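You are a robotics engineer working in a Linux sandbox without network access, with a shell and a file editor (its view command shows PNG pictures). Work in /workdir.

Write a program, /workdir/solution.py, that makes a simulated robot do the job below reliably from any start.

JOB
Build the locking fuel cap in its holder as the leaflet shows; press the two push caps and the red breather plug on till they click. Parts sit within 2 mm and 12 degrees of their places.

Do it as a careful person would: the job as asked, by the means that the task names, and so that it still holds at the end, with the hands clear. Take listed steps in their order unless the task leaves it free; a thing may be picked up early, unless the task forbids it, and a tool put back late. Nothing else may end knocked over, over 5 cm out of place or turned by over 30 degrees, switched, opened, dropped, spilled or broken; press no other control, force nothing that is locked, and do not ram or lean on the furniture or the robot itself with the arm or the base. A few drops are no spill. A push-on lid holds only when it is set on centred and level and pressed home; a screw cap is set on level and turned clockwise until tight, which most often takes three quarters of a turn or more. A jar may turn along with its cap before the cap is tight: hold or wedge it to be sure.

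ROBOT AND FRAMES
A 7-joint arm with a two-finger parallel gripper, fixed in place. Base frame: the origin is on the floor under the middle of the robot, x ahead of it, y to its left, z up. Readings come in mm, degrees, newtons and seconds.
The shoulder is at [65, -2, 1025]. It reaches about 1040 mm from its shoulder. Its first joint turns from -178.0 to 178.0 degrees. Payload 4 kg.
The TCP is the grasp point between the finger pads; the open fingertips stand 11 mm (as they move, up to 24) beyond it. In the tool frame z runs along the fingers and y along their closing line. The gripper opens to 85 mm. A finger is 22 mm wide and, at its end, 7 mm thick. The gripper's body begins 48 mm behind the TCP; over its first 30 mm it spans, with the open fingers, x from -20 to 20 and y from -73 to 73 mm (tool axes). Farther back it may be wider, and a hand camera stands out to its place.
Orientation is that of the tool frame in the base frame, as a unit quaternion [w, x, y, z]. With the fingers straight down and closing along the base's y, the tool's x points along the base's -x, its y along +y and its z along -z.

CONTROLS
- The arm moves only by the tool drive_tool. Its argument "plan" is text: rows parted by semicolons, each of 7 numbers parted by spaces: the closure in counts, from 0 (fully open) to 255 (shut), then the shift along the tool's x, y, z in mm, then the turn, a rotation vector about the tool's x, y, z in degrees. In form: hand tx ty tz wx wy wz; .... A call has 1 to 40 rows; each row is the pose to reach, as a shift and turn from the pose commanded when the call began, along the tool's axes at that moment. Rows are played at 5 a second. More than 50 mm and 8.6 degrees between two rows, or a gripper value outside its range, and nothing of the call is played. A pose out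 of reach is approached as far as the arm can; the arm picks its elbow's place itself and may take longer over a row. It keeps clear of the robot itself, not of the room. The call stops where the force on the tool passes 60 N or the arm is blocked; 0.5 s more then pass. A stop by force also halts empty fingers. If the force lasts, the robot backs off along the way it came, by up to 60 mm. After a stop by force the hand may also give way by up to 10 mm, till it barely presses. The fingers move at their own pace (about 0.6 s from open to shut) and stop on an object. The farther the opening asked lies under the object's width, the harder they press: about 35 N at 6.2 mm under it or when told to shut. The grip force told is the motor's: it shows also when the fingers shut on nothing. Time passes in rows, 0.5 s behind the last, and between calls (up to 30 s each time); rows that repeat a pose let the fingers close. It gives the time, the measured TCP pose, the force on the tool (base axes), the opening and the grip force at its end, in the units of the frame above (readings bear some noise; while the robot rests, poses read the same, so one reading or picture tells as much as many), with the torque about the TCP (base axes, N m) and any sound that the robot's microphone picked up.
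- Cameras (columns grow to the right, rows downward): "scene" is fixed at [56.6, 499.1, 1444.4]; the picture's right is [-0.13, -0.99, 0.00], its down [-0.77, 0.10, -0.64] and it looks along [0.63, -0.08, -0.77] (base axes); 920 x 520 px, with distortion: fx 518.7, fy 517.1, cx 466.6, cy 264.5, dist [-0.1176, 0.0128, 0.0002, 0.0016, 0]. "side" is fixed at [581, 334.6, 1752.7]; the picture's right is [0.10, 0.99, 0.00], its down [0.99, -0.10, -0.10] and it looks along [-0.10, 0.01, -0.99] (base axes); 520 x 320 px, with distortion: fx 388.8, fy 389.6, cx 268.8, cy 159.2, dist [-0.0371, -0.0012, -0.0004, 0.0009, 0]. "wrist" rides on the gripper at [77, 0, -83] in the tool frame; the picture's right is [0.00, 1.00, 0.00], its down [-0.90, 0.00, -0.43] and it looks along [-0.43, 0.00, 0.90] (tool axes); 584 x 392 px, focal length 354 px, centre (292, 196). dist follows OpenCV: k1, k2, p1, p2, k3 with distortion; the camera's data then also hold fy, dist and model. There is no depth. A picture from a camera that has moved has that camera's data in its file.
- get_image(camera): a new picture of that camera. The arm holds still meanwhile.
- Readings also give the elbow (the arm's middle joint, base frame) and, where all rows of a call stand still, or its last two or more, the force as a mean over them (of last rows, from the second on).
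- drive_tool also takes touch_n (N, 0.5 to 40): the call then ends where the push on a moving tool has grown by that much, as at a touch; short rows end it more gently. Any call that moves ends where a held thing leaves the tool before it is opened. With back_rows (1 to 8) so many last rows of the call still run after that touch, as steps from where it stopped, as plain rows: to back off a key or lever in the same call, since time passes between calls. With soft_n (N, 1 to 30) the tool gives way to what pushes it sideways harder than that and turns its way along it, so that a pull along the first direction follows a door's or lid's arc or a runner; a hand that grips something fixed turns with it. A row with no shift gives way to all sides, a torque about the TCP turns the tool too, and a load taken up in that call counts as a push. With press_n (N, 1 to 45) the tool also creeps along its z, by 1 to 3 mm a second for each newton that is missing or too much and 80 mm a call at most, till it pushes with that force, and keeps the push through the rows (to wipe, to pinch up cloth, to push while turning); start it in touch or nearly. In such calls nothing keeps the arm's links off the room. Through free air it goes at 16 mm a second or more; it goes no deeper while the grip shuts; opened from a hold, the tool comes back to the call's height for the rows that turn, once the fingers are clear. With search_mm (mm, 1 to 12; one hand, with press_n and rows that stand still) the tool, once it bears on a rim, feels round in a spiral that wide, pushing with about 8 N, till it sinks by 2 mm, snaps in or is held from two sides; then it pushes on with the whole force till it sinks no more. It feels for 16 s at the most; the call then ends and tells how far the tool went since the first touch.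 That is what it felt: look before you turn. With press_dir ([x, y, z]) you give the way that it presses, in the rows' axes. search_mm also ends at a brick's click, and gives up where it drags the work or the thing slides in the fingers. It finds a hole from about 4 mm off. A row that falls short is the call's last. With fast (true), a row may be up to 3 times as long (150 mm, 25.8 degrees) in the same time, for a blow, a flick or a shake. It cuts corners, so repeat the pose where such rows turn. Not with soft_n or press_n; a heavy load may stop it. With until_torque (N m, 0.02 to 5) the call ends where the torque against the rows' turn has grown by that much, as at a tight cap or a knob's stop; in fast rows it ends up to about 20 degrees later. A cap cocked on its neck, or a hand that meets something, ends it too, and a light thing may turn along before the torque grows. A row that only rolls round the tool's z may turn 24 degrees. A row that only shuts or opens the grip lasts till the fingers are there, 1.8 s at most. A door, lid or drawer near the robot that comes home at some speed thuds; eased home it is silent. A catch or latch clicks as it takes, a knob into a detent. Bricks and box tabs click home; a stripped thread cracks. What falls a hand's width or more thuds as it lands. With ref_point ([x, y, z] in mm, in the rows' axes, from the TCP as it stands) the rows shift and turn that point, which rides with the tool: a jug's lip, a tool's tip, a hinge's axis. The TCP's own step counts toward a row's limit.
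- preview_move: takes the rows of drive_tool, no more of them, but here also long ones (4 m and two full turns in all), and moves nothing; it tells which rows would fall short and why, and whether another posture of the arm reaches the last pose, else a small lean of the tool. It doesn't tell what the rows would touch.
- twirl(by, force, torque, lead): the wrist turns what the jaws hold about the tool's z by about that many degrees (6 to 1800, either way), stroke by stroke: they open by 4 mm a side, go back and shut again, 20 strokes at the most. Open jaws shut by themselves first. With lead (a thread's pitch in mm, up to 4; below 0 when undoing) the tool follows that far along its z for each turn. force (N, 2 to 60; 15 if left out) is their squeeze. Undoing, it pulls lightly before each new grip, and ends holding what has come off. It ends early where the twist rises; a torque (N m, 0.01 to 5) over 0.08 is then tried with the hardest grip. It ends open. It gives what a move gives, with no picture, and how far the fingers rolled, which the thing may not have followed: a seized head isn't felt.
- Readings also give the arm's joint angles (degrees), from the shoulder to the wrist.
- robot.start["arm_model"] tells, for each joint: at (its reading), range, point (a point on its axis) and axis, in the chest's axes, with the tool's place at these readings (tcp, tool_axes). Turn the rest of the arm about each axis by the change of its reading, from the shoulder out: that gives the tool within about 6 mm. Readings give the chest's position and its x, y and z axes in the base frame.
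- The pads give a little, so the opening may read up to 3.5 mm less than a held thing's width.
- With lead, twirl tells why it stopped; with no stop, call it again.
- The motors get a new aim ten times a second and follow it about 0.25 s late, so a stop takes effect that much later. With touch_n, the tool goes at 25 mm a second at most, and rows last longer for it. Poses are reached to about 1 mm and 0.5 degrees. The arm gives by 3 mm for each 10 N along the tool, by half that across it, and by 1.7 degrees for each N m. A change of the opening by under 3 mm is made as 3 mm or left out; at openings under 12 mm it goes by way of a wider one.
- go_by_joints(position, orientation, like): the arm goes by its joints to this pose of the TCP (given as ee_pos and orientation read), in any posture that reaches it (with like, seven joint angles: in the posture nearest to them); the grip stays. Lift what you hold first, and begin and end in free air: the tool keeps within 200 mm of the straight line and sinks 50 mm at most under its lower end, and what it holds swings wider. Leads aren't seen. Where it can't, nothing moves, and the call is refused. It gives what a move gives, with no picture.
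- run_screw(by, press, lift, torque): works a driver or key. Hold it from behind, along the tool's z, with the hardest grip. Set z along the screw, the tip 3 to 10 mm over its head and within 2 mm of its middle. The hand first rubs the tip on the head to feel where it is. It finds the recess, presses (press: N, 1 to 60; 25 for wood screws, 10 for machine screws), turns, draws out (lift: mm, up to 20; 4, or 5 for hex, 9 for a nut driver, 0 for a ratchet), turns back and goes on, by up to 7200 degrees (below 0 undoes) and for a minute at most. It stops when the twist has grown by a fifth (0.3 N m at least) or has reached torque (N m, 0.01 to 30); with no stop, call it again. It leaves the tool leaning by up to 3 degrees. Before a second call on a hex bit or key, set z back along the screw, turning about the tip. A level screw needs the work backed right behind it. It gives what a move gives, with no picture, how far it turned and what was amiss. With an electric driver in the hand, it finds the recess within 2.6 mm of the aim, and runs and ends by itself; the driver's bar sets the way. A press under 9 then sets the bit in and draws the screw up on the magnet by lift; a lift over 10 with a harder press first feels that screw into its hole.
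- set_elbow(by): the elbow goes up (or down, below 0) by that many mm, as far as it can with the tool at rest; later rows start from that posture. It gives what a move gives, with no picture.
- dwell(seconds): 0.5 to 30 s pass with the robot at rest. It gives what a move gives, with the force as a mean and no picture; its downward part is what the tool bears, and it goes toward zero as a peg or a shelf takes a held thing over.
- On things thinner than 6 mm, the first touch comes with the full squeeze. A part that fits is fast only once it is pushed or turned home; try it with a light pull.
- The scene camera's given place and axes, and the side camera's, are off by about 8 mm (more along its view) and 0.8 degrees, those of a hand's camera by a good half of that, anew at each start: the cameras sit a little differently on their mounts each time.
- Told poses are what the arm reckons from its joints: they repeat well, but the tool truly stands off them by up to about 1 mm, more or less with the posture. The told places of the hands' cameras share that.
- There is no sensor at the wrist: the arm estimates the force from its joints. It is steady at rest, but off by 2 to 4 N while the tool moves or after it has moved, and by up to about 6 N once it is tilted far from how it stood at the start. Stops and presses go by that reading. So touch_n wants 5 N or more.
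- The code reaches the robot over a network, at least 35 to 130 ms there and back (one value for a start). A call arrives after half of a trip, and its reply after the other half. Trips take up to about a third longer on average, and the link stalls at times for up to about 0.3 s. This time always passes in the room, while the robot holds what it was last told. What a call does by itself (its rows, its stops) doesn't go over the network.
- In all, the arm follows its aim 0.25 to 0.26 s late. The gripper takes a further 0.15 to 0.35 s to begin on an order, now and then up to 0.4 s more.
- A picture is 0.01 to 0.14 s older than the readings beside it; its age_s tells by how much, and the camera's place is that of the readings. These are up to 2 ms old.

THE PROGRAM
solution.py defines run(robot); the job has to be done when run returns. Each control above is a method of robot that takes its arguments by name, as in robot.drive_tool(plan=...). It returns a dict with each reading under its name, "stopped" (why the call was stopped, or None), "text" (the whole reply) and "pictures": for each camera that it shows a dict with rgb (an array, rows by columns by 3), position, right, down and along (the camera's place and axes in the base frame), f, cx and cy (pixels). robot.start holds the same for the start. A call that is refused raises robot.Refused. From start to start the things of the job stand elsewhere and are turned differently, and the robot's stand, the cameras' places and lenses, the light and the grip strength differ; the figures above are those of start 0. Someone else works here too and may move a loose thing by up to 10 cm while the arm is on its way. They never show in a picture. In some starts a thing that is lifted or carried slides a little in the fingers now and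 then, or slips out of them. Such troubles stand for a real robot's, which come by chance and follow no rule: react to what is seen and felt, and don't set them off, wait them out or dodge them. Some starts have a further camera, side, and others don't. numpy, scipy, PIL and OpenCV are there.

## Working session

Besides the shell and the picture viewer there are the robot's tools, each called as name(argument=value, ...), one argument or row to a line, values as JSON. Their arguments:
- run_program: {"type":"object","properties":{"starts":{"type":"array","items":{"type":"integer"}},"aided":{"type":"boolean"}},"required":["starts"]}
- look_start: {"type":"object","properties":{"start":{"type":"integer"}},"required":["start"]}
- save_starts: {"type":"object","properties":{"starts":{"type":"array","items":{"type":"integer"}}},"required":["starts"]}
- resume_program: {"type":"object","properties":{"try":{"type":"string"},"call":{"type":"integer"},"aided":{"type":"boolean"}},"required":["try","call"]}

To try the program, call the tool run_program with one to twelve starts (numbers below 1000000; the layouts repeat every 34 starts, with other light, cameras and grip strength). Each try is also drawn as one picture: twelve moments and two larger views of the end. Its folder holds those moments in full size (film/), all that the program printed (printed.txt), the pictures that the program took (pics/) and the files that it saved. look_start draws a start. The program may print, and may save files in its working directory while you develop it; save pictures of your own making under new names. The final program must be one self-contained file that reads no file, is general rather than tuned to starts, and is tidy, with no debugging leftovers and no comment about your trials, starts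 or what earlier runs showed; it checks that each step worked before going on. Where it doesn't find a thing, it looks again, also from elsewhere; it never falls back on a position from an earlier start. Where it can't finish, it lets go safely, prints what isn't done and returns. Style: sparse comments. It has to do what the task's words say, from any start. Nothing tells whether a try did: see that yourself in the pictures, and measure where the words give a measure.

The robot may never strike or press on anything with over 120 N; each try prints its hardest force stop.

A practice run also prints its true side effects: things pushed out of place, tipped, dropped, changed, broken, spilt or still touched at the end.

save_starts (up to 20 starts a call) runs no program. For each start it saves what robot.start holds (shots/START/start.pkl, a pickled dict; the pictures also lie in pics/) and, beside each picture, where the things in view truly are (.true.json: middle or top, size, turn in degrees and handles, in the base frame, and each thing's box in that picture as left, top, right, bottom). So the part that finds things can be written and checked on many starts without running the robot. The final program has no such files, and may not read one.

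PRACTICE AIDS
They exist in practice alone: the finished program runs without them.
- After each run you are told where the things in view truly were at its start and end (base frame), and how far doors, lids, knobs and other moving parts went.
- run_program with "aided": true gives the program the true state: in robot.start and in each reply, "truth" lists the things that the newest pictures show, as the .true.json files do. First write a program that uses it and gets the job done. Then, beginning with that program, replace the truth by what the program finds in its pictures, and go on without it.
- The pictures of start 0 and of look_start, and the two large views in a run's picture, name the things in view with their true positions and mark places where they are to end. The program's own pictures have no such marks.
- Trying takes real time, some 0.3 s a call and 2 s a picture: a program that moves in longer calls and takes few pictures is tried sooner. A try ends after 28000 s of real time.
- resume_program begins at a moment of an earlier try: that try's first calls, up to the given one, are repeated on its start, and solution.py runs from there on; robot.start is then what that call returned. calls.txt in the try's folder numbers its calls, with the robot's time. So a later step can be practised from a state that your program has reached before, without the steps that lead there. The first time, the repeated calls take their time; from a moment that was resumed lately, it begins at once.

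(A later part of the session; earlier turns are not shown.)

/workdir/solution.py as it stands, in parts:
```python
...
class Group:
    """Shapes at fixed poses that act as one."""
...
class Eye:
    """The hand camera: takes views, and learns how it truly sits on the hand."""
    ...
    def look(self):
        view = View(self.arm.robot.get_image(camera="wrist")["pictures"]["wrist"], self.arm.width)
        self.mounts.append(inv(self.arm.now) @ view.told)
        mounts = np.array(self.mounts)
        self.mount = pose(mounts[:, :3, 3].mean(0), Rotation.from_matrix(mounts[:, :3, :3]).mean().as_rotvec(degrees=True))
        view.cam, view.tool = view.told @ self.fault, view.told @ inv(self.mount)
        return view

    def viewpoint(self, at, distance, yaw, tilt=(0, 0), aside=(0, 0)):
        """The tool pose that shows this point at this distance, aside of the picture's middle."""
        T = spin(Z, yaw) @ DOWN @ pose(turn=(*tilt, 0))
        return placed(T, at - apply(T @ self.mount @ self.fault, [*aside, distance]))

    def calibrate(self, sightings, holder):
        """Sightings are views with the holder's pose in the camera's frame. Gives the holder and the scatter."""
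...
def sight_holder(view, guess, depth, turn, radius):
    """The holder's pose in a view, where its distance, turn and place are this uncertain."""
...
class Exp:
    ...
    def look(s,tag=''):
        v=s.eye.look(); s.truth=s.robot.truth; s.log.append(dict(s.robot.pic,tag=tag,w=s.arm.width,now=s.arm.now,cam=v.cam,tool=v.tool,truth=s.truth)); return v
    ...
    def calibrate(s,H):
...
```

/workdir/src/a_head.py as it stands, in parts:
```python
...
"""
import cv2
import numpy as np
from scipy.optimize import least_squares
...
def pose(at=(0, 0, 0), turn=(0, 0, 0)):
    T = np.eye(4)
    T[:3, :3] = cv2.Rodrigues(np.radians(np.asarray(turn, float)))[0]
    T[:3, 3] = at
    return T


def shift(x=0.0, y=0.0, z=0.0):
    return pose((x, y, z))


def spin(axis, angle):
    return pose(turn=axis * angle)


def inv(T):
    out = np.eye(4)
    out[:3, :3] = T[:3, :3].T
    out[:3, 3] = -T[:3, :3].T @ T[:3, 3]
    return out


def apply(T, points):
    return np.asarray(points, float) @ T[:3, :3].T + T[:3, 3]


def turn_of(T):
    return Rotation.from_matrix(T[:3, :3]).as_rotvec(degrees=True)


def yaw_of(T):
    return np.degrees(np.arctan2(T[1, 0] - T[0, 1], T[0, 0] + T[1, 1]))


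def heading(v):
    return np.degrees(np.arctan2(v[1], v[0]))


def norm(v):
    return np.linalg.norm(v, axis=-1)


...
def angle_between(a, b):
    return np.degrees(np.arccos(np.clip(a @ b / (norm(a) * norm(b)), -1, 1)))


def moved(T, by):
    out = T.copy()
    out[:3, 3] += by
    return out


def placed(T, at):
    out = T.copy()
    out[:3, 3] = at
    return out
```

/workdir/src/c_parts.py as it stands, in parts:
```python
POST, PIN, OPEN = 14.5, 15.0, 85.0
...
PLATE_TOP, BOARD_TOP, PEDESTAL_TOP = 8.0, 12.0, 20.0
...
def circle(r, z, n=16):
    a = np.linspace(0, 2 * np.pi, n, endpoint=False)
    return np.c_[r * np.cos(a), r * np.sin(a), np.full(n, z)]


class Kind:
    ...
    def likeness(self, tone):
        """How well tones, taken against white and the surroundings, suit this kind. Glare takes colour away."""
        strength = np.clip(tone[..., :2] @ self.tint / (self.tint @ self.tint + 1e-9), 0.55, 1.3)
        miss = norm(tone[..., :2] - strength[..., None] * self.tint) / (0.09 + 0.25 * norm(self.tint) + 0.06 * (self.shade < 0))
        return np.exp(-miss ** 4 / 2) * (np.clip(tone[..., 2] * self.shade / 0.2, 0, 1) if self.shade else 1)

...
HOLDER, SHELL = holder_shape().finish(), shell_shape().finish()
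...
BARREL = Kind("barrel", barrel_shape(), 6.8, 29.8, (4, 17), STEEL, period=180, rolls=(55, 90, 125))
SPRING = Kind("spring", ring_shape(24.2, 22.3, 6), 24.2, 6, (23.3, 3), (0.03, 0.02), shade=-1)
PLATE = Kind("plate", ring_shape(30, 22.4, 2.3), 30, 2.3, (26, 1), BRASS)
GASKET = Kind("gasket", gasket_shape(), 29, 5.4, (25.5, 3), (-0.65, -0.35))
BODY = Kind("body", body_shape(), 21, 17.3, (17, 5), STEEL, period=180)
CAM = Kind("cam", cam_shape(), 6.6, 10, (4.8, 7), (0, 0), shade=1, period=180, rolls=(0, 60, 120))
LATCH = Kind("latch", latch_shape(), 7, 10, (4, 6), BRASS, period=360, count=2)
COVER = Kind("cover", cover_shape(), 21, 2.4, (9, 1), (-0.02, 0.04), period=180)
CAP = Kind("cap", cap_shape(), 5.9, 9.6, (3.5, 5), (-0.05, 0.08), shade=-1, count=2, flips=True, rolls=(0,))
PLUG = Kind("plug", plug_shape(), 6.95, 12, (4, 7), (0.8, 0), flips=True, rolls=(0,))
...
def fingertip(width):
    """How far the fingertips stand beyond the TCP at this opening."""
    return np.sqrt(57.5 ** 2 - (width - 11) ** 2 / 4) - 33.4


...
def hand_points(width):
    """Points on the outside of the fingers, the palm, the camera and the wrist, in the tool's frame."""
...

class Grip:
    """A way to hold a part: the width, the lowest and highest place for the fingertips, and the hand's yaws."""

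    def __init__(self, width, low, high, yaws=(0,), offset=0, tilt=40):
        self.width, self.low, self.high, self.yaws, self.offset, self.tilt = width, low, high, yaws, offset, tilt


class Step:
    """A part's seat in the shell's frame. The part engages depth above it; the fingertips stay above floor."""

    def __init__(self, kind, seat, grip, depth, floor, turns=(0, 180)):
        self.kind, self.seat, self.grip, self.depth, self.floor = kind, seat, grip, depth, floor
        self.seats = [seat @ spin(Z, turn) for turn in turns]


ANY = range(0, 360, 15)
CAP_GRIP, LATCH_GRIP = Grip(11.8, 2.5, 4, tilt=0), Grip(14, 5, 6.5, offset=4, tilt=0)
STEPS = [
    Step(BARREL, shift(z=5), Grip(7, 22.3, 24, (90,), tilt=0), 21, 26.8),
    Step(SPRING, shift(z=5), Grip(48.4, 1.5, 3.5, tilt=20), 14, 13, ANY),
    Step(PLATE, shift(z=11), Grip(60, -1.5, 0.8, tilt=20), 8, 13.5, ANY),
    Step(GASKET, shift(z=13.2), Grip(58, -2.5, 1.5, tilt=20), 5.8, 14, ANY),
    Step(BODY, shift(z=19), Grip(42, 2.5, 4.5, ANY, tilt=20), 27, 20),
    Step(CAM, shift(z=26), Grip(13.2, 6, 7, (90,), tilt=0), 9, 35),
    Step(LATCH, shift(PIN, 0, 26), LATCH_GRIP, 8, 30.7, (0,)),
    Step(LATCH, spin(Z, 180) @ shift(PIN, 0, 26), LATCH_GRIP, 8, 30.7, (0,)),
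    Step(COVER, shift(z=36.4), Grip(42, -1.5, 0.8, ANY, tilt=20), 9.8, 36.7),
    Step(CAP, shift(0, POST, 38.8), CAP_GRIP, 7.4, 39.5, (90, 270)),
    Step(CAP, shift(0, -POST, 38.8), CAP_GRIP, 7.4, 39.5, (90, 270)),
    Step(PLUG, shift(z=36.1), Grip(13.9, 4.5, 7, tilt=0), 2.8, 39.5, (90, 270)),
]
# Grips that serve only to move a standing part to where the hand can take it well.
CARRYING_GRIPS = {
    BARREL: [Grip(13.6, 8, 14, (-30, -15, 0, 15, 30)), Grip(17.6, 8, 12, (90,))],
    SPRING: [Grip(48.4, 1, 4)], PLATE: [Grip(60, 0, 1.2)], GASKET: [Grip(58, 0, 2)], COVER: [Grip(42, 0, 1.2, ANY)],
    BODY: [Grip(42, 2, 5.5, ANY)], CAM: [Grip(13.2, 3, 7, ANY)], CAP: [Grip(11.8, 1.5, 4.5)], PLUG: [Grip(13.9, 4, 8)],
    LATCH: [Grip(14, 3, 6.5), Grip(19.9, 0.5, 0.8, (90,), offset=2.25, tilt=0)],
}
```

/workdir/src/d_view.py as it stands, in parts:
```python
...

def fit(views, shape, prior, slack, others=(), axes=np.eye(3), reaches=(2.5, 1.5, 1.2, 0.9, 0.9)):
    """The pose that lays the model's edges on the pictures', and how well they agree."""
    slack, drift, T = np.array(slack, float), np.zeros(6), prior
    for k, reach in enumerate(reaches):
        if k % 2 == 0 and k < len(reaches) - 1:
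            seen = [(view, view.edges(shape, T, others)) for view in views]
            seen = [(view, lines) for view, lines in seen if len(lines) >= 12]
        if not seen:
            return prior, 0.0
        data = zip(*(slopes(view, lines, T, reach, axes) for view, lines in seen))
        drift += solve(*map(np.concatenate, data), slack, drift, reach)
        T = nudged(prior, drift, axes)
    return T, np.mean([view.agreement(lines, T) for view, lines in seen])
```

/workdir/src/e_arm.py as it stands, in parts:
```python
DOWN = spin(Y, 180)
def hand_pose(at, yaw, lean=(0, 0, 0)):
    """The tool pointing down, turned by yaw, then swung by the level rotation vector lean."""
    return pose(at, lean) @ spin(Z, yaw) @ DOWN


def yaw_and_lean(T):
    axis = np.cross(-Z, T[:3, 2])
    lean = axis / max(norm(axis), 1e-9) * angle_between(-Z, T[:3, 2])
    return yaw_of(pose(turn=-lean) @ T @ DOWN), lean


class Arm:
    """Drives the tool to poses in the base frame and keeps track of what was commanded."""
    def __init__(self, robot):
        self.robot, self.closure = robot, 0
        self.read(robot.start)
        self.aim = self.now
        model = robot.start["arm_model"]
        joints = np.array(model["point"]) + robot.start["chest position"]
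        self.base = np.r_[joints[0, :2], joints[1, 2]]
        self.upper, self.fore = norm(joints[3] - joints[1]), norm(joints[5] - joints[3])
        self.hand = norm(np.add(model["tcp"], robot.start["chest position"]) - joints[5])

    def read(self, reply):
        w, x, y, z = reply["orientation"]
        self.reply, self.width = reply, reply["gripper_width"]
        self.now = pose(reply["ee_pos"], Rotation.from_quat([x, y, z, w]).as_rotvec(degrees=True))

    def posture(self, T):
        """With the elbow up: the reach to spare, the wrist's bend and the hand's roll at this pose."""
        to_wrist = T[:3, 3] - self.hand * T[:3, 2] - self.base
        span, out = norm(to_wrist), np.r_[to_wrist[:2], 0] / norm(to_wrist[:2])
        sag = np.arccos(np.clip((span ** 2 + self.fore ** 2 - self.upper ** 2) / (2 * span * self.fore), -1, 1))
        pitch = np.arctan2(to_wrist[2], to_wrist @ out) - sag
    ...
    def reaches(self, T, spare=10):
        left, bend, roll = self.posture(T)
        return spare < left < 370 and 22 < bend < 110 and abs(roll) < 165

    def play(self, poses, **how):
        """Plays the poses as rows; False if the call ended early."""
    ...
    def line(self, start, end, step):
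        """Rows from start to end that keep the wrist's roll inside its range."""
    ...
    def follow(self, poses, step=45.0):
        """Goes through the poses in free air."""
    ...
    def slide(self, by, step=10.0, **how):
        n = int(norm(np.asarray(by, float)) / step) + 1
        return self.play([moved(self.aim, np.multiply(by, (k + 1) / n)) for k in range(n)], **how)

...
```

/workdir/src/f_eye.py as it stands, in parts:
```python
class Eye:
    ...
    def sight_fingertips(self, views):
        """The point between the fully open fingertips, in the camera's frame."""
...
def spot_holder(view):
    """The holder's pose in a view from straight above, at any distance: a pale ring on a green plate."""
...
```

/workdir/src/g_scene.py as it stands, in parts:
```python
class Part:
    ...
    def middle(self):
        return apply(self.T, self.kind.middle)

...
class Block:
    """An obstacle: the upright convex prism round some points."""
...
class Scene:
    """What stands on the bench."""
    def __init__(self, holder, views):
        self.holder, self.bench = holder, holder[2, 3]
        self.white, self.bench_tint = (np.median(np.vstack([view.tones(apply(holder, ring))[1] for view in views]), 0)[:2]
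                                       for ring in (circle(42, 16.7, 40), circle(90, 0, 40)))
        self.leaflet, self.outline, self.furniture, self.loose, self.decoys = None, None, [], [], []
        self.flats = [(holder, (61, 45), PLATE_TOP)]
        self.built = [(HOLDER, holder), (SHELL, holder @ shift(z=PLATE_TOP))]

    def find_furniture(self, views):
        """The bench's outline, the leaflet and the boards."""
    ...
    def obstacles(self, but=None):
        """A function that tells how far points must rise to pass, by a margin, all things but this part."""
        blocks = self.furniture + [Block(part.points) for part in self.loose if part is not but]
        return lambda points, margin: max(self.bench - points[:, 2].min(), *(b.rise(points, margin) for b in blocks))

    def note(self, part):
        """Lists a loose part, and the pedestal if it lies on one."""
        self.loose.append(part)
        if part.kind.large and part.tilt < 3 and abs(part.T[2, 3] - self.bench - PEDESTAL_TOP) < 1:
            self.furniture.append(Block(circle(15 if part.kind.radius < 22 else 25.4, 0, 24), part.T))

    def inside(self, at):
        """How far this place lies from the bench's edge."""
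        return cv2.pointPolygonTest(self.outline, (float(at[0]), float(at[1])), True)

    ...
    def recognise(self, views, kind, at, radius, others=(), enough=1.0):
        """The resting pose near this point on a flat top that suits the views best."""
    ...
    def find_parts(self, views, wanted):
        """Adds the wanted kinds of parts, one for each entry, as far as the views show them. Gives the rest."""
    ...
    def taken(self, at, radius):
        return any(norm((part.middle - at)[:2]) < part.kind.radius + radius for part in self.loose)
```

```bash
cd /workdir; python - <<'E'
def sub(f,a,b):
    s=open(f).read(); assert s.count(a)==1,(f,a,s.count(a)); open(f,'w').write(s.replace(a,b))
f='src/c_parts.py'
s=open(f).read(); s=s[:s.index('class Grip:')]
s+='''class Grip:
    """A way to hold a part: the width, the lowest and highest place for the fingertips, and the hand's yaws."""

    def __init__(self, width, low, high, yaws=(0,), offset=0, tilt=40):
        self.width, self.low, self.high, self.offset = width, low, high, offset
        self.yaws, self.tilts = [yaw + flip for yaw in yaws for flip in (0, 180)], range(-tilt, tilt + 1, 5)


class Step:
    """A part's seat in the shell's frame. The part engages depth above it; the fingertips stay above floor."""

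    def __init__(self, kind, seat, grip, depth, floor, turns=(0,), parent=None):
        self.kind, self.grip, self.depth, self.floor, self.parent = kind, grip, depth, floor, parent
        self.seats = [seat @ spin(Z, turn + flip) for turn in turns for flip in range(0, 360, kind.period or 180)]


ANY = range(0, 180, 15)
CAP_GRIP, LATCH_GRIP = Grip(11.8, 2.5, 4, tilt=0), Grip(14, 5, 6.5, offset=4, tilt=0)
STEPS = [
    Step(BARREL, shift(z=5), Grip(7, 22.3, 24, (90,), tilt=0), 21, 26.8),
    Step(SPRING, shift(z=5), Grip(48.4, 1.5, 3.5, tilt=20), 14, 13, ANY),
    Step(PLATE, shift(z=11), Grip(60, -1.5, 0.8, tilt=20), 8, 13.5, ANY),
    Step(GASKET, shift(z=13.2), Grip(58, -2.5, 1.5, tilt=20), 5.8, 14, ANY),
    Step(BODY, shift(z=19), Grip(42, 2.5, 4.5, ANY, tilt=20), 27, 20),
    Step(CAM, shift(z=26), Grip(13.2, 6, 7, (90,), tilt=0), 9, 35, parent=BARREL),
    Step(LATCH, shift(PIN, 0, 26), LATCH_GRIP, 8, 30.7, parent=BODY),
    Step(LATCH, spin(Z, 180) @ shift(PIN, 0, 26), LATCH_GRIP, 8, 30.7, parent=BODY),
    Step(COVER, shift(z=36.4), Grip(42, -1.5, 0.8, ANY, tilt=20), 9.8, 36.7),
    Step(CAP, shift(0, POST, 38.8), CAP_GRIP, 7.4, 39.5, (90,)),
    Step(CAP, shift(0, -POST, 38.8), CAP_GRIP, 7.4, 39.5, (90,)),
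    Step(PLUG, shift(z=36.1), Grip(13.9, 4.5, 7, tilt=0), 2.8, 39.5, (90,), parent=COVER),
]
# Grips that serve only to move a standing part to where the hand can take it well.
CARRYING_GRIPS = {
    BARREL: [Grip(13.6, 8, 14, (-30, -15, 0, 15, 30)), Grip(17.6, 8, 12, (90,))],
    SPRING: [Grip(48.4, 1, 4)], PLATE: [Grip(60, 0, 1.2)], GASKET: [Grip(58, 0, 2)], COVER: [Grip(42, 0, 1.2, ANY)],
    BODY: [Grip(42, 2, 5.5, ANY)], CAM: [Grip(13.2, 3, 7, ANY)], CAP: [Grip(11.8, 1.5, 4.5)], PLUG: [Grip(13.9, 4, 8)],
    LATCH: [Grip(14, 3, 6.5), Grip(19.9, 0.5, 0.8, (90,), offset=2.25, tilt=0)],
}
'''
open(f,'w').write(s)
f='src/g_scene.py'
sub(f,'''        self.built = [(HOLDER, holder), (SHELL, holder @ shift(z=PLATE_TOP))]
''','''        self.shell, self.assembly = holder @ shift(z=PLATE_TOP), [(SHELL, np.eye(4))]

    @property
    def built(self):
        return [(HOLDER, self.holder)] + [(shape, self.shell @ T) for shape, T in self.assembly]

    def screens(self, part):
        """What may hide some of this part."""
        near = [other for other in self.loose if other is not part and norm(other.middle - part.middle) < 80]
        return [(other.kind.shape, other.T) for other in near] + self.built * int(norm(part.middle - self.shell[:3, 3]) < 110)
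''')
open(f,'a').write('''
    def examine(self, views, part):
        """The part as two close views show it: on a flat top in any attitude, or leaning on something."""
        kind, others = part.kind, self.screens(part)
        levels = {*self.levels(part.middle, kind), *(self.ground(part.middle + step) for step in circle(20, 0, 8))}
        best = max((self.recognise(views, kind, np.r_[part.middle[:2], z], 18, others) for z in levels),
                   key=lambda found: found.score)
        if kind.large and 0.15 < best.score < 0.8:
            starts = [best.T @ pose(Z * 4, way * 11) for way in circle(1, 0, 8)] + [best.T]
            fits = [fit(views, kind.shape, T, (3, 3, 3, 5, 5, 5 if kind.period else 0.01), others, reaches=WIDE) for T in starts]
            T, agreement = max(fits, key=lambda item: item[1])
            leaning = Part(kind, T, agreement * self.likeness(views, kind, T))
            if leaning.score > best.score + 0.06 and (leaning.tilt > 3 or abs(T[2, 3] - best.T[2, 3]) > 2):
                return leaning
        return best

    def measure_shell(self, views, others=()):
        """Sets the views right on the holder, then measures the shell, which has some play in it."""
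        for view in views:
            T, _ = fit([view], HOLDER, self.holder, (0.7, 0.7, 0.2, 0.05, 0.05, 0.2), [*self.built[1:], *others])
            view.cam, view.tool = (self.holder @ inv(T) @ P for P in (view.cam, view.tool))
        self.shell, _ = fit(views, Group(self.assembly), self.shell, (0.5, 0.5, 0.01, 0.01, 0.01, 2), others)

    def shell_in(self, view, others):
        """Where the shell is by this view alone."""
        whole = Group([(shape, inv(self.shell) @ T) for shape, T in self.built])
        return fit([view], whole, self.shell, (0.7, 0.7, 0.2, 0.01, 0.01, 0.2), others)
''')
f='src/d_view.py'
sub(f,'''def fit(views, shape, prior, slack, others=(), axes=np.eye(3), reaches=(2.5, 1.5, 1.2, 0.9, 0.9)):
''','''NARROW, WIDE = (2.5, 1.5, 1.2, 0.9, 0.9), (6, 4, 2.5, 1.5, 1.2, 0.9, 0.9)


def fit(views, shape, prior, slack, others=(), axes=np.eye(3), reaches=NARROW):
''')
f='src/e_arm.py'
sub(f,'''        self.robot, self.closure = robot, 0
''','''        self.robot, self.closure, self.clicks = robot, 0, 0
''')
sub(f,'''        self.now = pose(reply["ee_pos"], Rotation.from_quat([x, y, z, w]).as_rotvec(degrees=True))
''','''        self.now = pose(reply["ee_pos"], Rotation.from_quat([x, y, z, w]).as_rotvec(degrees=True))
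        heard = [line for line in reply.get("text", "").splitlines() if line.startswith("heard")]
        self.clicks += any("snap" in line or "click" in line for line in heard)

    def outward(self, at):
        return np.r_[(at - self.base)[:2], 0] / norm((at - self.base)[:2])
''')
open(f,'a').write('''
    def push(self, force, **how):
        """Presses straight down from where the tool is."""
        self.play([self.aim] * 8, press_n=force, press_dir=(-self.aim[2, :3]).tolist(), **how)
        self.aim = self.now
''')
E
cat > src/h_hand.py <<'E'


class Trouble(Exception):
    """Something didn't go as planned."""


def fingertips_at(yaw, tilt, along, width):
    """The tool pose that puts the fingertips' edge, that far along it, on the origin."""
    return spin(Z, yaw) @ DOWN @ spin(Y, tilt) @ shift(-along, 0, -fingertip(width))


class Grasp:
    """The tool's pose T on a part whose pose is frame. The part is put down with the tool tilted by swing."""

    def __init__(self, kind, frame, T, width, give, cost, swing=0):
        self.kind, self.frame, self.T, self.width = kind, frame, T, width
        self.give, self.cost, self.swing, self.opening = give, cost, swing, OPEN

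    @property
    def held(self):
        return inv(self.T) @ self.frame


def standing_grasps(part, grips):
    for grip in grips:
        for frame in [part.T] if part.kind.period else [part.T @ spin(Z, turn) for turn in ANY]:
            for yaw in grip.yaws:
                for tilt in grip.tilts:
                    T = frame @ shift(grip.offset, 0, grip.low) @ fingertips_at(yaw, tilt, np.clip(-tilt / 2, -6, 6), grip.width)
                    yield Grasp(part.kind, frame, T, grip.width, grip.high - grip.low, abs(tilt))


def righting_grasps(part):
    """Grasps for a quarter turn that stands a lying part up, or lays an upturned one down."""
    kind, ground = part.kind, part.points[:, 2].min()
    if part.tilt > 135:
        at, ways = np.r_[part.middle[:2], ground + 4], [(yaw, -3.5, tilt) for yaw in range(0, 360, 15) for tilt in (-20, -10, 0)]
    else:
        at = np.r_[apply(part.T, Z * min(kind.height / 2, 10))[:2], ground + 2.5]
        ways = [(heading(part.T[:3, 2]) + 180, -5.5, tilt) for tilt in (-15, -10, -5, 0)]
    width = np.ptp(part.points @ np.cross(part.T[:3, 2], Z)) if part.tilt < 135 else 2 * kind.radius
    for yaw, along, tilt in ways:
        T = moved(fingertips_at(yaw, tilt, along, width), at)
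        for final in (70, 65):
            yield Grasp(kind, part.T, T, width, 2.5, 90 - final + tilt, final - tilt)


class Hand:
    """Plans free poses and ways for the hand among the things on the bench."""

    def __init__(self, arm, eye, scene):
        self.arm, self.eye, self.scene = arm, eye, scene

    def awkwardness(self, T):
        spare, bend, roll = self.arm.posture(T)
        return abs(roll - self.arm.posture(self.arm.aim)[2]) / 60 + abs(roll) / 40 + abs(bend - 70) / 15 + 100 / max(spare, 5)

    def travel(self, goal, load=np.zeros((0, 3))):
        """Goes to the pose over all things, with the points of a load in the tool's frame."""
        arm, rise, routes = self.arm, self.scene.obstacles(), []
        points, direct = np.vstack([hand_points(arm.width), load]), [arm.aim] + arm.line(arm.aim, goal, 40)
        for inward in (0, 30, 70, 120, 200):
            bulge = inward * np.sqrt(abs(np.sin(np.linspace(0, np.pi, len(direct)))))
            rows = [moved(T, -arm.outward(T[:3, 3]) * by) for T, by in zip(direct, bulge)]
            needs = [max(rise(p, 15) + 8, self.scene.bench + 46 - p[:, 2].min(), 0) for p in (apply(T, points) for T in rows)]
            rows = [moved(T, Z * max(needs[max(k - 1, 0):k + 2])) for k, T in enumerate(rows)]
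            routes.append((sum(not arm.reaches(T, 3) for T in rows) * 100 + max(needs) + inward / 5, rows))
        if not arm.follow(min(routes, key=lambda route: route[0])[1] + [goal]):
            raise Trouble("the arm was stopped on its way")

    def look_twice(self, at):
        """Two close views of this point: from above, then more from another side."""
        self.arm.grip(OPEN)
        rise, points, options, views = self.scene.obstacles(), hand_points(OPEN), [], []
        for lean, tilt, yaw in itertools.product((0, 15, 30, 45), (0, -20), range(0, 360, 30)):
            for distance in (155, 185, 230):
                T = self.eye.viewpoint(at, distance, yaw, tilt, np.cross(self.arm.outward(at), Z) * lean)
                if self.arm.reaches(T, 15) and rise(apply(T, points), 12) < -12:
                    options.append((T, (T @ self.eye.mount)[:3, 2], distance / 5 + lean / 10))
                    break
        for steep in (25, 45):
            def cost(option):
                T, way, base = option
                apart = min([angle_between(way, view.cam[:3, 2]) for view in views] + [45])
                return base + abs(angle_between(way, -Z) - steep) / 2 - apart + self.awkwardness(T)
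            if not options:
                raise Trouble("there is no free place to look from")
            self.travel(min(options, key=cost)[0])
            views.append(self.eye.look())
        return views

    def feasible(self, part, grasps):
        """Those of the grasps that are in reach and free, raised and opened to suit, the easiest first."""
        rise, found = self.scene.obstacles(but=part), []
        for grasp in grasps:
            if not (self.arm.reaches(grasp.T) and self.arm.reaches(moved(grasp.T, 50 * Z), 4)):
                continue
            for level, (gap, margin) in enumerate(((14, 7), (14, 3), (10, 2), (6, 1))):
                points = np.vstack([hand_points(grasp.width), hand_points(grasp.width + gap)])
                lift = max(rise(apply(grasp.T, points), margin) + 0.5, 0)
                if lift <= grasp.give:
                    grasp.T, grasp.opening, grasp.give = moved(grasp.T, Z * lift), grasp.width + gap, grasp.give - lift
                    grasp.cost += 4 * level ** 2 + 3 * lift + self.awkwardness(grasp.T)
                    found.append(grasp)
                    break
        return sorted(found, key=lambda grasp: grasp.cost)

    def seat_for(self, grasp, seats):
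        """The easiest of these equal seats, in the shell's frame, for a part held so; None if there is none."""
        rise, points, found = self.scene.obstacles(), hand_points(grasp.width + 5), []
        for seat in seats:
            T = self.scene.shell @ seat @ inv(grasp.held)
            above = moved(T, 60 * Z)
            if self.arm.reaches(T) and self.arm.reaches(above) and rise(apply(above, points), 8) < 5:
                found.append((self.awkwardness(T), seat))
        return min(found, key=lambda item: item[0], default=(0, None))[1]

    def landing(self, grasp, part=None):
        """A free tool pose that puts the part down on the bare bench; None if there is none."""
        scene, kind, attitude = self.scene, grasp.kind, grasp.T @ spin(Y, grasp.swing)
        if not grasp.swing:
            attitude = inv(grasp.held)
        rise, points = scene.obstacles(but=part), np.vstack([hand_points(grasp.width), hand_points(grasp.width + 14)])
        spots = [np.r_[self.arm.base[:2] + way[:2] * out, scene.bench] for way in circle(1, 0, 150) for out in range(420, 670, 20)]
        spots = [at for at in spots if scene.inside(at) > kind.radius + 40 and rise(at[None], kind.radius + 35) <= 0]
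        for at in sorted(spots, key=lambda at: norm(at - self.arm.now[:3, 3]) + abs(norm((at - self.arm.base)[:2]) - 550))[:60]:
            found = []
            for yaw in range(0, 360, 15):
                T = spin(Z, yaw) @ attitude
                T = moved(T, at - np.r_[apply(T @ grasp.held, kind.middle)[:2], apply(T @ grasp.held, kind.hull)[:, 2].min()])
                lift = max(rise(apply(T, points), 12), 0)
                if lift < 3 and self.arm.reaches(T, 30) and self.arm.reaches(moved(T, 70 * Z)):
                    found.append(moved(T, Z * lift))
            if found:
                return min(found, key=self.awkwardness)
        return None
E
cat > src/i_job.py <<'E'


class Job:
    def __init__(self, robot):
        self.arm = Arm(robot)
        self.eye = Eye(self.arm)
        self.scene = self.hand = self.grasp = None
        self.todo, self.play, self.misses = list(STEPS), {}, 0

    def overhead(self, azimuth, out=585):
        """A view straight down on the bench at this bearing and distance from the shoulder."""
        at = self.arm.base + apply(spin(Z, azimuth), (out, 0, 105))
        T = self.eye.viewpoint(at, 0, azimuth - 90, angle_between(self.eye.mount[:3, 2], Z))
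        if self.hand:
            self.hand.travel(T)
        elif not self.arm.follow([T]):
            raise Trouble("the arm was stopped on its way")
        return self.eye.look()

    def find_holder(self):
        arm = self.arm
        first = np.clip(heading(arm.now[:3, 3] - arm.base), -90, 90)
        arm.grip(OPEN)
        arm.follow([moved(arm.aim, Z * max(arm.base[2] + 35 - arm.aim[2, 3], 0))])
        arm.unwind(first)
        for offset in (0, 17):
            bearings = [b for b in first + offset + 34 * np.arange(-6, 7) if abs(b) <= 95]
            for azimuth in sorted(bearings, key=lambda b: abs(b - first) + abs(b) / 4):
                holder, score = spot_holder(self.overhead(azimuth))
                if score > 0.5:
                    return holder
        raise Trouble("the holder wasn't found")

    def set_up(self):
        """Finds the holder, calibrates the camera on it and charts the bench."""
        arm, eye, holder = self.arm, self.eye, self.find_holder()
        azimuth = heading(holder[:3, 3] - arm.base)
        side = 1 if heading(arm.now[:3, 3] - arm.base) < azimuth else -1
        survey = [self.overhead(azimuth + 17 * k * side) for k in range(-2, 3)]
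        sightings = []

        def sight(view, *doubt):
            T, score = sight_holder(view, holder, *doubt)
            if score > 0.5:
                sightings.append((view, inv(view.cam) @ T))
            return eye.calibrate(sightings, holder)[0] if sightings else holder

        def chart():
            for view in survey:
                view.cam = view.told @ eye.fault
            self.scene = Scene(holder, survey)
            self.scene.find_furniture(survey)
            self.hand = Hand(arm, eye, self.scene)

        for k in (2, 1, 3):
            holder = sight(survey[k], 24, 4, 20)
        chart()
        close = []
        for distance, yaw, tilt in ((200, -66, 10), (155, -46, 0), (170, -126, 0), (160, -206, 0), (300, -226, 10)):
            T = eye.viewpoint(holder[:3, 3] + 20 * Z, distance, azimuth + yaw, tilt)
            if arm.reaches(T) and self.scene.obstacles()(apply(T, hand_points(OPEN)), 20) < 0:
                self.hand.travel(T)
                close.append(eye.look())
                holder = sight(close[-1], 16, 2, 16)
        if len(sightings) < 4:
            raise Trouble("the camera couldn't be calibrated on the holder")
        holder, _ = eye.calibrate(sightings, holder, eye.sight_fingertips(close))
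        chart()
        self.scene.measure_shell([view for view, _ in sightings[-4:]])
        self.scene.find_parts(survey, [step.kind for step in STEPS])

    def search_for(self, kind, near, effort):
        """Looks from above for a part that isn't where it was: nearby at first, then all over the bench."""
        centre = heading((self.scene.holder[:3, 3] if effort else near) - self.arm.base)
        steps = np.arange(-2, 3) * 17 + 8 * (effort % 2) if effort else (-8, 8)
        self.arm.grip(OPEN)
        views = [self.overhead(centre + step * (1 + effort // 3 / 3), (600, 610, 520)[effort % 3]) for step in steps]
        wanted = [step.kind for step in self.todo]
        for part in self.scene.loose:
            wanted.remove(part.kind)
        self.scene.find_parts(views, [k for k in wanted if effort or k is kind])

    def locate(self, kind):
        """A loose part of this kind, measured from close by."""
        scene, effort, near = self.scene, 0, self.arm.now[:3, 3]
        while True:
            known = [part for part in scene.loose if part.kind is kind]
            if known:
                part = min(known, key=lambda part: norm(part.middle - self.arm.base))
                near, found = part.middle, scene.examine(self.hand.look_twice(part.middle), part)
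                scene.loose.remove(part)
                if found.score > 0.38 and not scene.taken(found.middle, -2):
                    scene.note(found)
                    return found
                scene.decoys.append((kind, near))
            if effort > 5:
                raise Trouble("the %s wasn't found" % kind.name)
            self.search_for(kind, near, effort)
            effort += 1

    def take(self, part, grasp):
        """Grips the part, checking its place on the way down, and lifts it."""
        arm, kind = self.arm, part.kind
        slack = (1.5, 1.5, 0.01, 0.01, 0.01, 3 if kind.period or 45 < part.tilt < 135 else 0.01)
        arm.grip(grasp.opening)
        self.hand.travel(moved(grasp.T, 28 * Z))
        for lowered in (False, True):
            T, agreement = fit([self.eye.look()], kind.shape, grasp.frame, slack, self.scene.screens(part))
            if agreement < 0.25 or norm((T - grasp.frame)[:3, 3]) > 3:
                raise Trouble("the %s isn't where it was" % kind.name)
            grasp.T, grasp.frame = T @ inv(grasp.held), T
            if not lowered:
                arm.follow([placed(grasp.T, [*grasp.T[:2, 3], arm.aim[2, 3]])])
                arm.slide(grasp.T[:3, 3] - arm.aim[:3, 3], 5, touch_n=8)
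                if arm.now[2, 3] - grasp.T[2, 3] > grasp.give + 1.2:
                    self.scene.furniture.append(Block(apply(arm.now, hand_points(arm.width))[:108:6], np.eye(4)))
                    raise Trouble("the fingers met something beside the %s" % kind.name)
        if norm((arm.now - grasp.T)[:2, 3]) > 1.2:
            arm.follow([grasp.T])
        # Rubber goes oval in a firm grip, so the fingers just touch it.
        arm.grip(grasp.width - (0.4, 0.7, 1.1, 2.5)[min(self.misses, 3)] if kind is GASKET else 0)
        if abs(arm.width - grasp.width + 1) > 4:
            raise Trouble("the grip on the %s is wrong" % kind.name)
        across = arm.now[:3, 1]
        grasp.T, grasp.frame = arm.now, moved(grasp.frame, across * (across @ (arm.now - grasp.T)[:3, 3]))
        self.grasp = grasp
        self.scene.loose.remove(part)
        if not arm.slide(28 * Z, 8):
            raise Trouble("the %s didn't come up" % kind.name)

    def measure_load(self, view, tolerance):
        """Updates how the part sits in the fingers; a small part that has slid can't be measured well."""
        grasp, kind = self.grasp, self.grasp.kind
        prior, turn = view.tool @ grasp.held, 2 if kind.period else 0.01
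        T, agreement = fit([view], kind.shape, prior, (1, 1, 0.01, 0.01, 0.01, turn), axes=prior[:3, :3])
        if agreement < 0.3 or norm((T - prior)[:3, 3]) > tolerance:
            raise Trouble("the %s has moved in the fingers" % kind.name)
        grasp.T, grasp.frame = view.tool, T

    @property
    def load(self):
        return apply(self.grasp.held, self.grasp.kind.hull)

    def let_go(self, gap):
        self.arm.slide(Z * max(self.arm.now[2, 3] - self.arm.aim[2, 3], 0))
        self.arm.grip(max(self.grasp.width, 8.5) + gap)
        self.grasp = None
        self.arm.slide(40 * Z, 8)

    def put_down(self, landing=None):
        """Sets the held part on the bare bench."""
        arm, grasp = self.arm, self.grasp
        landing = self.hand.landing(grasp) if landing is None else landing
        if landing is None:
            raise Trouble("there is no room to put the %s down" % grasp.kind.name)
        self.hand.travel(moved(landing, 18 * Z), self.load)
        arm.slide(-19.5 * Z, 2.5, touch_n=7)
        self.scene.loose.append(Part(grasp.kind, arm.now @ grasp.held))
        self.let_go(12)

    def relocate(self, part):
        """Moves the part to a free place within easy reach, turning it toward upright."""
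        grasps = standing_grasps(part, CARRYING_GRIPS[part.kind]) if part.tilt < 45 else righting_grasps(part)
        for grasp in self.hand.feasible(part, grasps)[:6]:
            if self.hand.landing(grasp, part) is not None:
                self.take(part, grasp)
                return self.put_down()
        raise Trouble("the hand can't get at the %s" % part.kind.name)

    def align(self, step, seat):
        """Hovers over the seat until picture and part agree; gives the tool's pose with the part seated."""
        arm, scene, kind = self.arm, self.scene, step.kind
        shell, low = scene.shell, step.depth + 3.5
        for k, height in enumerate((max(50 - seat[2, 3], low), low, low, low)):
            hover = moved(shell @ seat @ inv(self.grasp.held), Z * height)
            if k == 0 and norm((hover - arm.aim)[:2, 3]) > 10:
                self.hand.travel(hover, self.load)
            elif not arm.follow([hover], 6):
                raise Trouble("the arm was stopped over the shell")
            view = self.eye.look()
            self.measure_load(view, 1.0)
            shell, agreement = scene.shell_in(view, [(kind.shape, self.grasp.frame)])
            if agreement < 0.35:
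                raise Trouble("the shell doesn't show as it should")
            goal = shell @ seat @ inv(self.grasp.held)
            if k and norm((goal - hover)[:2, 3]) < 0.3:
                break
        arm.follow([moved(goal, Z * low)], 6)
        return goal

    def insert(self, step, seat):
        arm = self.arm
        for _ in range(3):
            goal = self.align(step, seat)
            lowest = apply(inv(self.scene.shell) @ goal, hand_points(self.grasp.width))[:, 2].min()
            drop = max(step.floor - lowest, 0)
            arm.slide(Z * (goal[2, 3] + (drop if drop > 1 else -1) - arm.aim[2, 3]), 2, touch_n=9)
            if arm.now[2, 3] - goal[2, 3] - drop > min(step.depth - 2.5, 2.5):
                arm.push(10, search_mm=2)
            if arm.now[2, 3] - goal[2, 3] - drop < 3.5:
                return self.let_go(4)
            arm.slide(12 * Z, 4)
        raise Trouble("the %s doesn't go in" % step.kind.name)

    def check_seated(self, step, seat, high):
        """Measures the new part on the assembly; gives its pose in the shell's frame."""
        scene, kind = self.scene, step.kind
        views = self.hand.look_twice(apply(scene.shell, 25 * Z))
        scene.measure_shell(views, [(kind.shape, scene.shell @ seat)])
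        fits = [fit(views, kind.shape, scene.shell @ seat @ shift(z=z), (1, 1, 1.5, 2, 2, 3 if kind.period else 0.01), scene.built)
                for z in np.arange(0, step.depth + 1, 3)]
        T, agreement = max(fits, key=lambda item: item[1] - 0.005 * (item[0][2, 3] - scene.shell[2, 3]))
        miss = inv(scene.shell @ seat) @ T
        if agreement < 0.35 or norm(miss[:2, 3]) > 1.6 or miss[2, 3] > high or norm(turn_of(miss)) > 9:
            raise Trouble("the %s isn't in its place" % kind.name)
        return inv(scene.shell) @ T

    def press(self, step, seat):
        """Presses the gasket down with the open fingertips, or a cap or the plug with the shut ones."""
        arm, kind = self.arm, step.kind
        width, top = (47, seat[2, 3] + 5) if kind is GASKET else (0, seat[2, 3] + kind.height)
        frame = self.scene.shell @ shift(*seat[:2, 3], top)
        arm.grip(width)
        for yaw in (0, 90) if kind is GASKET else (0,):
            poses = [frame @ fingertips_at(yaw + flip, 0, 0, width) for flip in (0, 180)]
            home = min(poses, key=lambda T: self.hand.awkwardness(T) + 100 * (not arm.reaches(T)))
            self.hand.travel(moved(home, 9 * Z))
            arm.slide(-9 * Z, 2, touch_n=8)
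            for force in (18, 30, 42, 45):
                arm.push(force)
                done = arm.now[2, 3] - home[2, 3] < 0.8 if kind is GASKET else arm.clicks > 0
                if done:
                    break
            arm.slide(45 * Z, 8)
            arm.follow([arm.aim])
        if not done:
            raise Trouble("the %s doesn't go home" % kind.name)

    def fit_part(self, step):
        """One attempt; False if the part only had to be moved first."""
        part, scene = self.locate(step.kind), self.scene
        seats = [self.play.get(step.parent, np.eye(4)) @ seat for seat in step.seats]
        for grasp in self.hand.feasible(part, standing_grasps(part, [step.grip])) if part.tilt < 45 else ():
            seat = self.hand.seat_for(grasp, seats)
            if seat is not None:
                break
        else:
            self.relocate(part)
            return False
        self.take(part, grasp)
        self.measure_load(self.eye.look(), 1.5)
        self.arm.clicks = 0
        self.insert(step, seat)
        if step.kind in (GASKET, CAP, PLUG):
            self.check_seated(step, seat, 7 if step.kind is GASKET else 3)
            self.press(step, seat)
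        T = self.check_seated(step, seat, 1.8)
        miss = T @ inv(seat)
        self.play[step.kind] = pose(np.r_[np.clip((T - seat)[:2, 3], -0.35, 0.35), 0], Z * np.clip(yaw_of(miss), -3, 3))
        scene.assembly.append((step.kind.shape, pose((*T[:2, 3], seat[2, 3]), Z * yaw_of(T))))
        return True

    def recover(self):
        """Rises clear, and puts down what the fingers still hold."""
        self.arm.slide(35 * Z if self.grasp or self.arm.closure < 200 else Z, 8)
        if self.grasp and self.arm.width > 3:
            self.put_down()
        self.grasp = None

    def build(self):
        self.set_up()
        while self.todo:
            self.misses = 0
            for _ in range(12):
                try:
                    if self.fit_part(self.todo[0]):
                        break
                except Trouble as trouble:
                    print("Trying again, as %s." % trouble)
                    self.misses += 1
                    self.recover()
            else:
                raise Trouble("the %s couldn't be fitted" % self.todo[0].kind.name)
            self.todo.pop(0)


def run(robot):
    job = Job(robot)
    try:
        job.build()
        print("The fuel cap is built.")
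    except (Trouble, robot.Refused) as trouble:
        print("Stopped, as %s. Not fitted: %s." % (trouble, ", ".join(step.kind.name for step in job.todo)))
E
python - <<'E'
def sub(f,a,b):
    s=open(f).read(); assert s.count(a)==1,(f,a,s.count(a)); open(f,'w').write(s.replace(a,b))
sub('/workdir/src/a_head.py','import cv2\n','import itertools\n\nimport cv2\n')
open('/workdir/src/e_arm.py','a').write('''
    def unwind(self, azimuth):
        """Brings the arm into its plain posture, elbow up, high over the bench at this bearing."""
        T = hand_pose(self.base + apply(spin(Z, azimuth), (520, 0, 35)), azimuth - 90)
        x, y, z, w = Rotation.from_matrix(T[:3, :3]).as_quat()
        try:
            self.read(self.robot.go_by_joints(position=T[:3, 3].tolist(), orientation=[w, x, y, z],
                                              like=[azimuth, 20, 0, 85, 0, 80, 90]))
            self.aim = self.now
        except self.robot.Refused:
            self.follow([T])
''')
E
cat > dbg.py <<'E'


import pickle as _pk, time as _tm, traceback as _tb
np.set_printoptions(suppress=True, precision=2, linewidth=200)
_G = dict(n=0, truth=None, pic=None, log=[], ctx=[], t=0, job=None)
_NAME = {'fuel cap barrel':'barrel','seal spring':'spring','seal plate':'plate','rubber gasket':'gasket','latch body':'body','drive cam':'cam','brass latch':'latch','latch cover':'cover','push cap':'cap','breather plug':'plug','fuel cap shell':'shell'}
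_SKIP = ('time_s','ee_pos','orientation','force','ft_torque','gripper_width','finger_force','joint angles','elbow','chest position','chest axes',"joints allow a turn about the tool's z of",'mean force','stops so far')
_F = []
def _p(*a):
    _F.append(' '.join(str(x) for x in ('%4d %5.0f' % (_G['n'], _G['t']), ' ' * len(_G['ctx'])) + a))
class _Spy:
    def __init__(s, r): s.r = r; s.start = r.start; s.Refused = r.Refused
    def __getattr__(s, k):
        def f(**a):
            _G['n'] += 1; out = getattr(s.r, k)(**a); _G['t'] = out.get('time_s', _G['t'])
            if k == 'get_image': _G['truth'] = out.get('truth'); _G['pic'] = out['pictures'][a['camera']]
            else:
                extra = [l[:130] for l in out['text'].split('\n') if l.split(':')[0] not in _SKIP and l.strip()]
                how = {q: v for q, v in a.items() if q not in ('plan', 'press_dir')}
                if out['stopped'] or extra or (how and k == 'drive_tool'): _p('.', how if k == 'drive_tool' else k, 'z', out['ee_pos'][2], 'F', out['force'], 'w', out['gripper_width'], out['stopped'] or '', extra or '')
            return out
        return f
def _tr(kind, at):
    c = [t for t in _G['truth'] or [] if _NAME.get(t['name']) == kind]
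    if not c: return ''
    t = min(c, key=lambda t: norm(np.array(t['centre']) - at))
    return 'TRUE d%s yaw %s tilt %s foot %s' % ((np.array(t['centre']) - at).round(1), t['yaw'], t['tilt'], t['foot_top_z'][0])
def _wrap(cls, name, before=None, after=None):
    f = getattr(cls, name)
    def g(*a, **k):
        if before: _p(name, before(*a, **k))
        _G['ctx'].append(name)
        try: out = f(*a, **k)
        except Trouble as e:
            if not getattr(e, 'told', 0): e.told = 1; _p('TROUBLE', e, 'pic', len(_G['log']) - 1)
            raise
        finally: _G['ctx'].pop()
        if after: _p(name, '->', after(out, *a, **k))
        return out
    setattr(cls, name, g)
_look = Eye.look
def _lk(s):
    v = _look(s); j = _G['job']; g = j and j.grasp; v.index = len(_G['log'])
    _G['log'].append(dict({k: x for k, x in _G['pic'].items() if k != 'rgb'}, jpg=cv2.imencode('.jpg', v.rgb, [1, 97, cv2.IMWRITE_JPEG_SAMPLING_FACTOR, cv2.IMWRITE_JPEG_SAMPLING_FACTOR_444])[1], tag='/'.join(_G['ctx']), kind=j and j.todo and j.todo[0].kind.name, w=s.arm.width, cam=v.cam, tool=v.tool, truth=_G['truth'], n=_G['n'],
        held=g.held if g else None, shell=j and j.scene and j.scene.shell, holder=j and j.scene and j.scene.holder, assembly=j and j.scene and [T for _, T in j.scene.assembly], white=j and j.scene and j.scene.white))
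    return v
Eye.look = _lk
_fit = fit
def fit(views, shape, prior, *a, **k):
    T, q = _fit(views, shape, prior, *a, **k)
    if _G['ctx'] and _G['ctx'][-1] in ('take', 'measure_load', 'shell_in', 'check_seated') or _G['ctx'][-1:] == ['measure_shell'] and shape is not HOLDER:
        _G['fits'] = _G.get('fits', []) + [(q, prior, T)]
        if _G['ctx'][-1] != 'check_seated':
            _p(_G['ctx'][-1], 'fit pic', views[-1].index, 'q %.2f' % q, 'd', (inv(prior) @ T)[:3, 3], 'r', turn_of(inv(prior) @ T))
    return T, q
_ps = lambda p: '%s %.2f at %s yaw %.0f tilt %.0f %s' % (p.kind.name, p.score, p.T[:3, 3], yaw_of(p.T), p.tilt, _tr(p.kind.name, p.middle))
def _cs(out, j, step, seat, high):
    return 'd %s r %s %s' % ((inv(seat) @ out)[:3, 3], turn_of(inv(seat) @ out), _tr(step.kind.name, apply(j.scene.shell @ seat, step.kind.middle)))
_cs0 = Job.check_seated
def _cs1(j, step, seat, *a):
    _G['fits'] = []
    try: return _cs0(j, step, seat, *a)
    finally:
        _p('cands', ' '.join('%.2f@%.1f' % (q, (inv(j.scene.shell @ seat) @ T)[2, 3]) for q, _, T in _G['fits'][1:]), 'pic', len(_G['log']) - 1, _tr(step.kind.name, apply(j.scene.shell @ seat, step.kind.middle)))
Job.check_seated = _cs1
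_wrap(Job, 'set_up', after=lambda o, j: 'holder %s yaw %.1f fault %s %s flats %d leaflet %s loose %s' % (j.scene.holder[:3, 3], yaw_of(j.scene.holder), j.eye.fault[:3, 3], turn_of(j.eye.fault), len(j.scene.flats), j.scene.leaflet is not None, [(p.kind.name, round(p.score, 2)) for p in j.scene.loose]))
_wrap(Job, 'fit_part', before=lambda j, s: '======== ' + s.kind.name)
_wrap(Job, 'search_for', before=lambda j, k, near, e: (k.name, e), after=lambda o, j, k, near, e: [_ps(p) for p in j.scene.loose if p.kind is k])
_wrap(Scene, 'examine', after=lambda o, s, v, p: _ps(o) + ' pic %d' % v[1].index)
_wrap(Job, 'take', before=lambda j, p, g: 'tilt %.0f yaw %.0f open %.0f give %.1f cost %.0f swing %.0f posture %s' % (norm(yaw_and_lean(g.T)[1]), yaw_and_lean(g.T)[0], g.opening, g.give, g.cost, g.swing, np.array(j.arm.posture(g.T))), after=lambda o, j, p, g: 'w %.1f f %.1f' % (j.arm.width, j.arm.reply['finger_force']))
_wrap(Job, 'measure_load'); _wrap(Scene, 'shell_in'); _wrap(Scene, 'measure_shell')
_wrap(Job, 'align', after=lambda o, j, s, seat: 'goal z %.1f now-goal %s' % (o[2, 3], (j.arm.now - o)[:2, 3]))
_wrap(Job, 'insert'); _wrap(Job, 'check_seated', after=_cs); _wrap(Job, 'press', before=lambda j, s, seat: 'home z %.1f' % (j.scene.shell[2, 3] + seat[2, 3] + (5 + fingertip(47) if s.kind is GASKET else s.kind.height + fingertip(0))))
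_wrap(Job, 'relocate', before=lambda j, p: ''); _wrap(Job, 'put_down', before=lambda j, *a: '', after=lambda o, j, *a: _ps(j.scene.loose[-1])); _wrap(Job, 'recover', before=lambda j: ''); _wrap(Job, 'locate')
_init = Job.__init__
def _in(j, r): _init(j, r); _G['job'] = j
Job.__init__ = _in
_run = run
def run(robot):
    try: _run(_Spy(robot))
    except Exception: _p(_tb.format_exc()); print(_tb.format_exc()[-600:])
    finally:
        _p('END'); open('log.txt', 'w').write('\n'.join(_F) + '\n'); _pk.dump(_G['log'], open('shots.pkl', 'wb'))
E
cat > mk.sh <<'E'
#!/bin/bash
cd /workdir; if [ "$1" = final ]; then cat src/*.py > solution.py; else cat src/*.py dbg.py > solution.py; fi; python -c "exec(open('/workdir/solution.py').read())" && wc -l solution.py
E
chmod +x mk.sh; ./mk.sh; df -h /workdir | tail -1; du -sh runs
```

```text
1518 solution.py
/dev/vda        252G  2.5G   79G   4% /
938M	runs
```

run_program(
  starts=[0],
  aided=true,
)

```text
start 0: the program ran to its end; ended at 791 s after 495 calls; force stops 0; side effects: none; picture: runs/023_start0/film.png
truly, at the start (base frame, mm): fuel cap barrel middle [412.0, 339.0, 755.0], turned -75.0 degrees; seal spring middle [364.0, 548.0, 763.0], turned -58.0 degrees; seal plate middle [415.0, 466.0, 761.0], turned -58.0 degrees; rubber gasket middle [282.0, 497.0, 762.0], turned -58.0 degrees; latch body middle [503.0, 573.0, 749.0], turned 21.0 degrees; drive cam middle [602.0, 267.0, 745.0], turned -11.0 degrees; brass latch middle [717.0, 197.0, 757.0], turned -50.0 degrees; brass latch middle [748.0, 148.0, 757.0], turned -64.0 degrees; latch cover middle [748.0, 249.0, 761.0], turned -48.0 degrees; push cap middle [491.0, 318.0, 745.0], turned 162.0 degrees; push cap middle [486.0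, 269.0, 745.0], turned 7.0 degrees; breather plug middle [571.0, 458.0, 746.0], turned 97.0 degrees; ring board middle [348.0, 481.0, 751.0], turned -58.0 degrees
truly, at the end (base frame, mm): fuel cap barrel middle [558.0, 359.0, 768.0], turned -46.0 degrees; seal spring middle [558.0, 359.0, 756.0], turned -88.0 degrees; seal plate middle [558.0, 360.0, 760.0], turned -73.0 degrees; rubber gasket middle [558.0, 359.0, 764.0], turned -89.0 degrees; latch body middle [558.0, 359.0, 776.0], turned 135.0 degrees; brass latch middle [570.0, 347.0, 779.0], turned -45.0 degrees; brass latch middle [546.0, 372.0, 779.0], turned 135.0 degrees; latch cover middle [558.0, 359.0, 786.0], turned -45.0 degrees; push cap middle [547.0, 349.0, 792.0], turned 160.0 degrees; push cap middle [568.0, 370.0, 792.0], turned 21.0 degrees; breather plug middle [558.0, 359.0, 790.0], turned 110.0 degrees; fuel cap shell middle [558.0, 359.0, 771.0], turned -45.0 degrees; latch board middle [733.0, 174.0, 751.0], turned -58.0 degrees; ring board middle [348.0, 481.0, 751.0], turned -58.0 degrees; leaflet middle [692.0, 647.0, 873.0], turned -44.0 degrees
Trying again, as the gasket has moved in the fingers.
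Trying again, as the latch doesn't go in.
The fuel cap is built.
```

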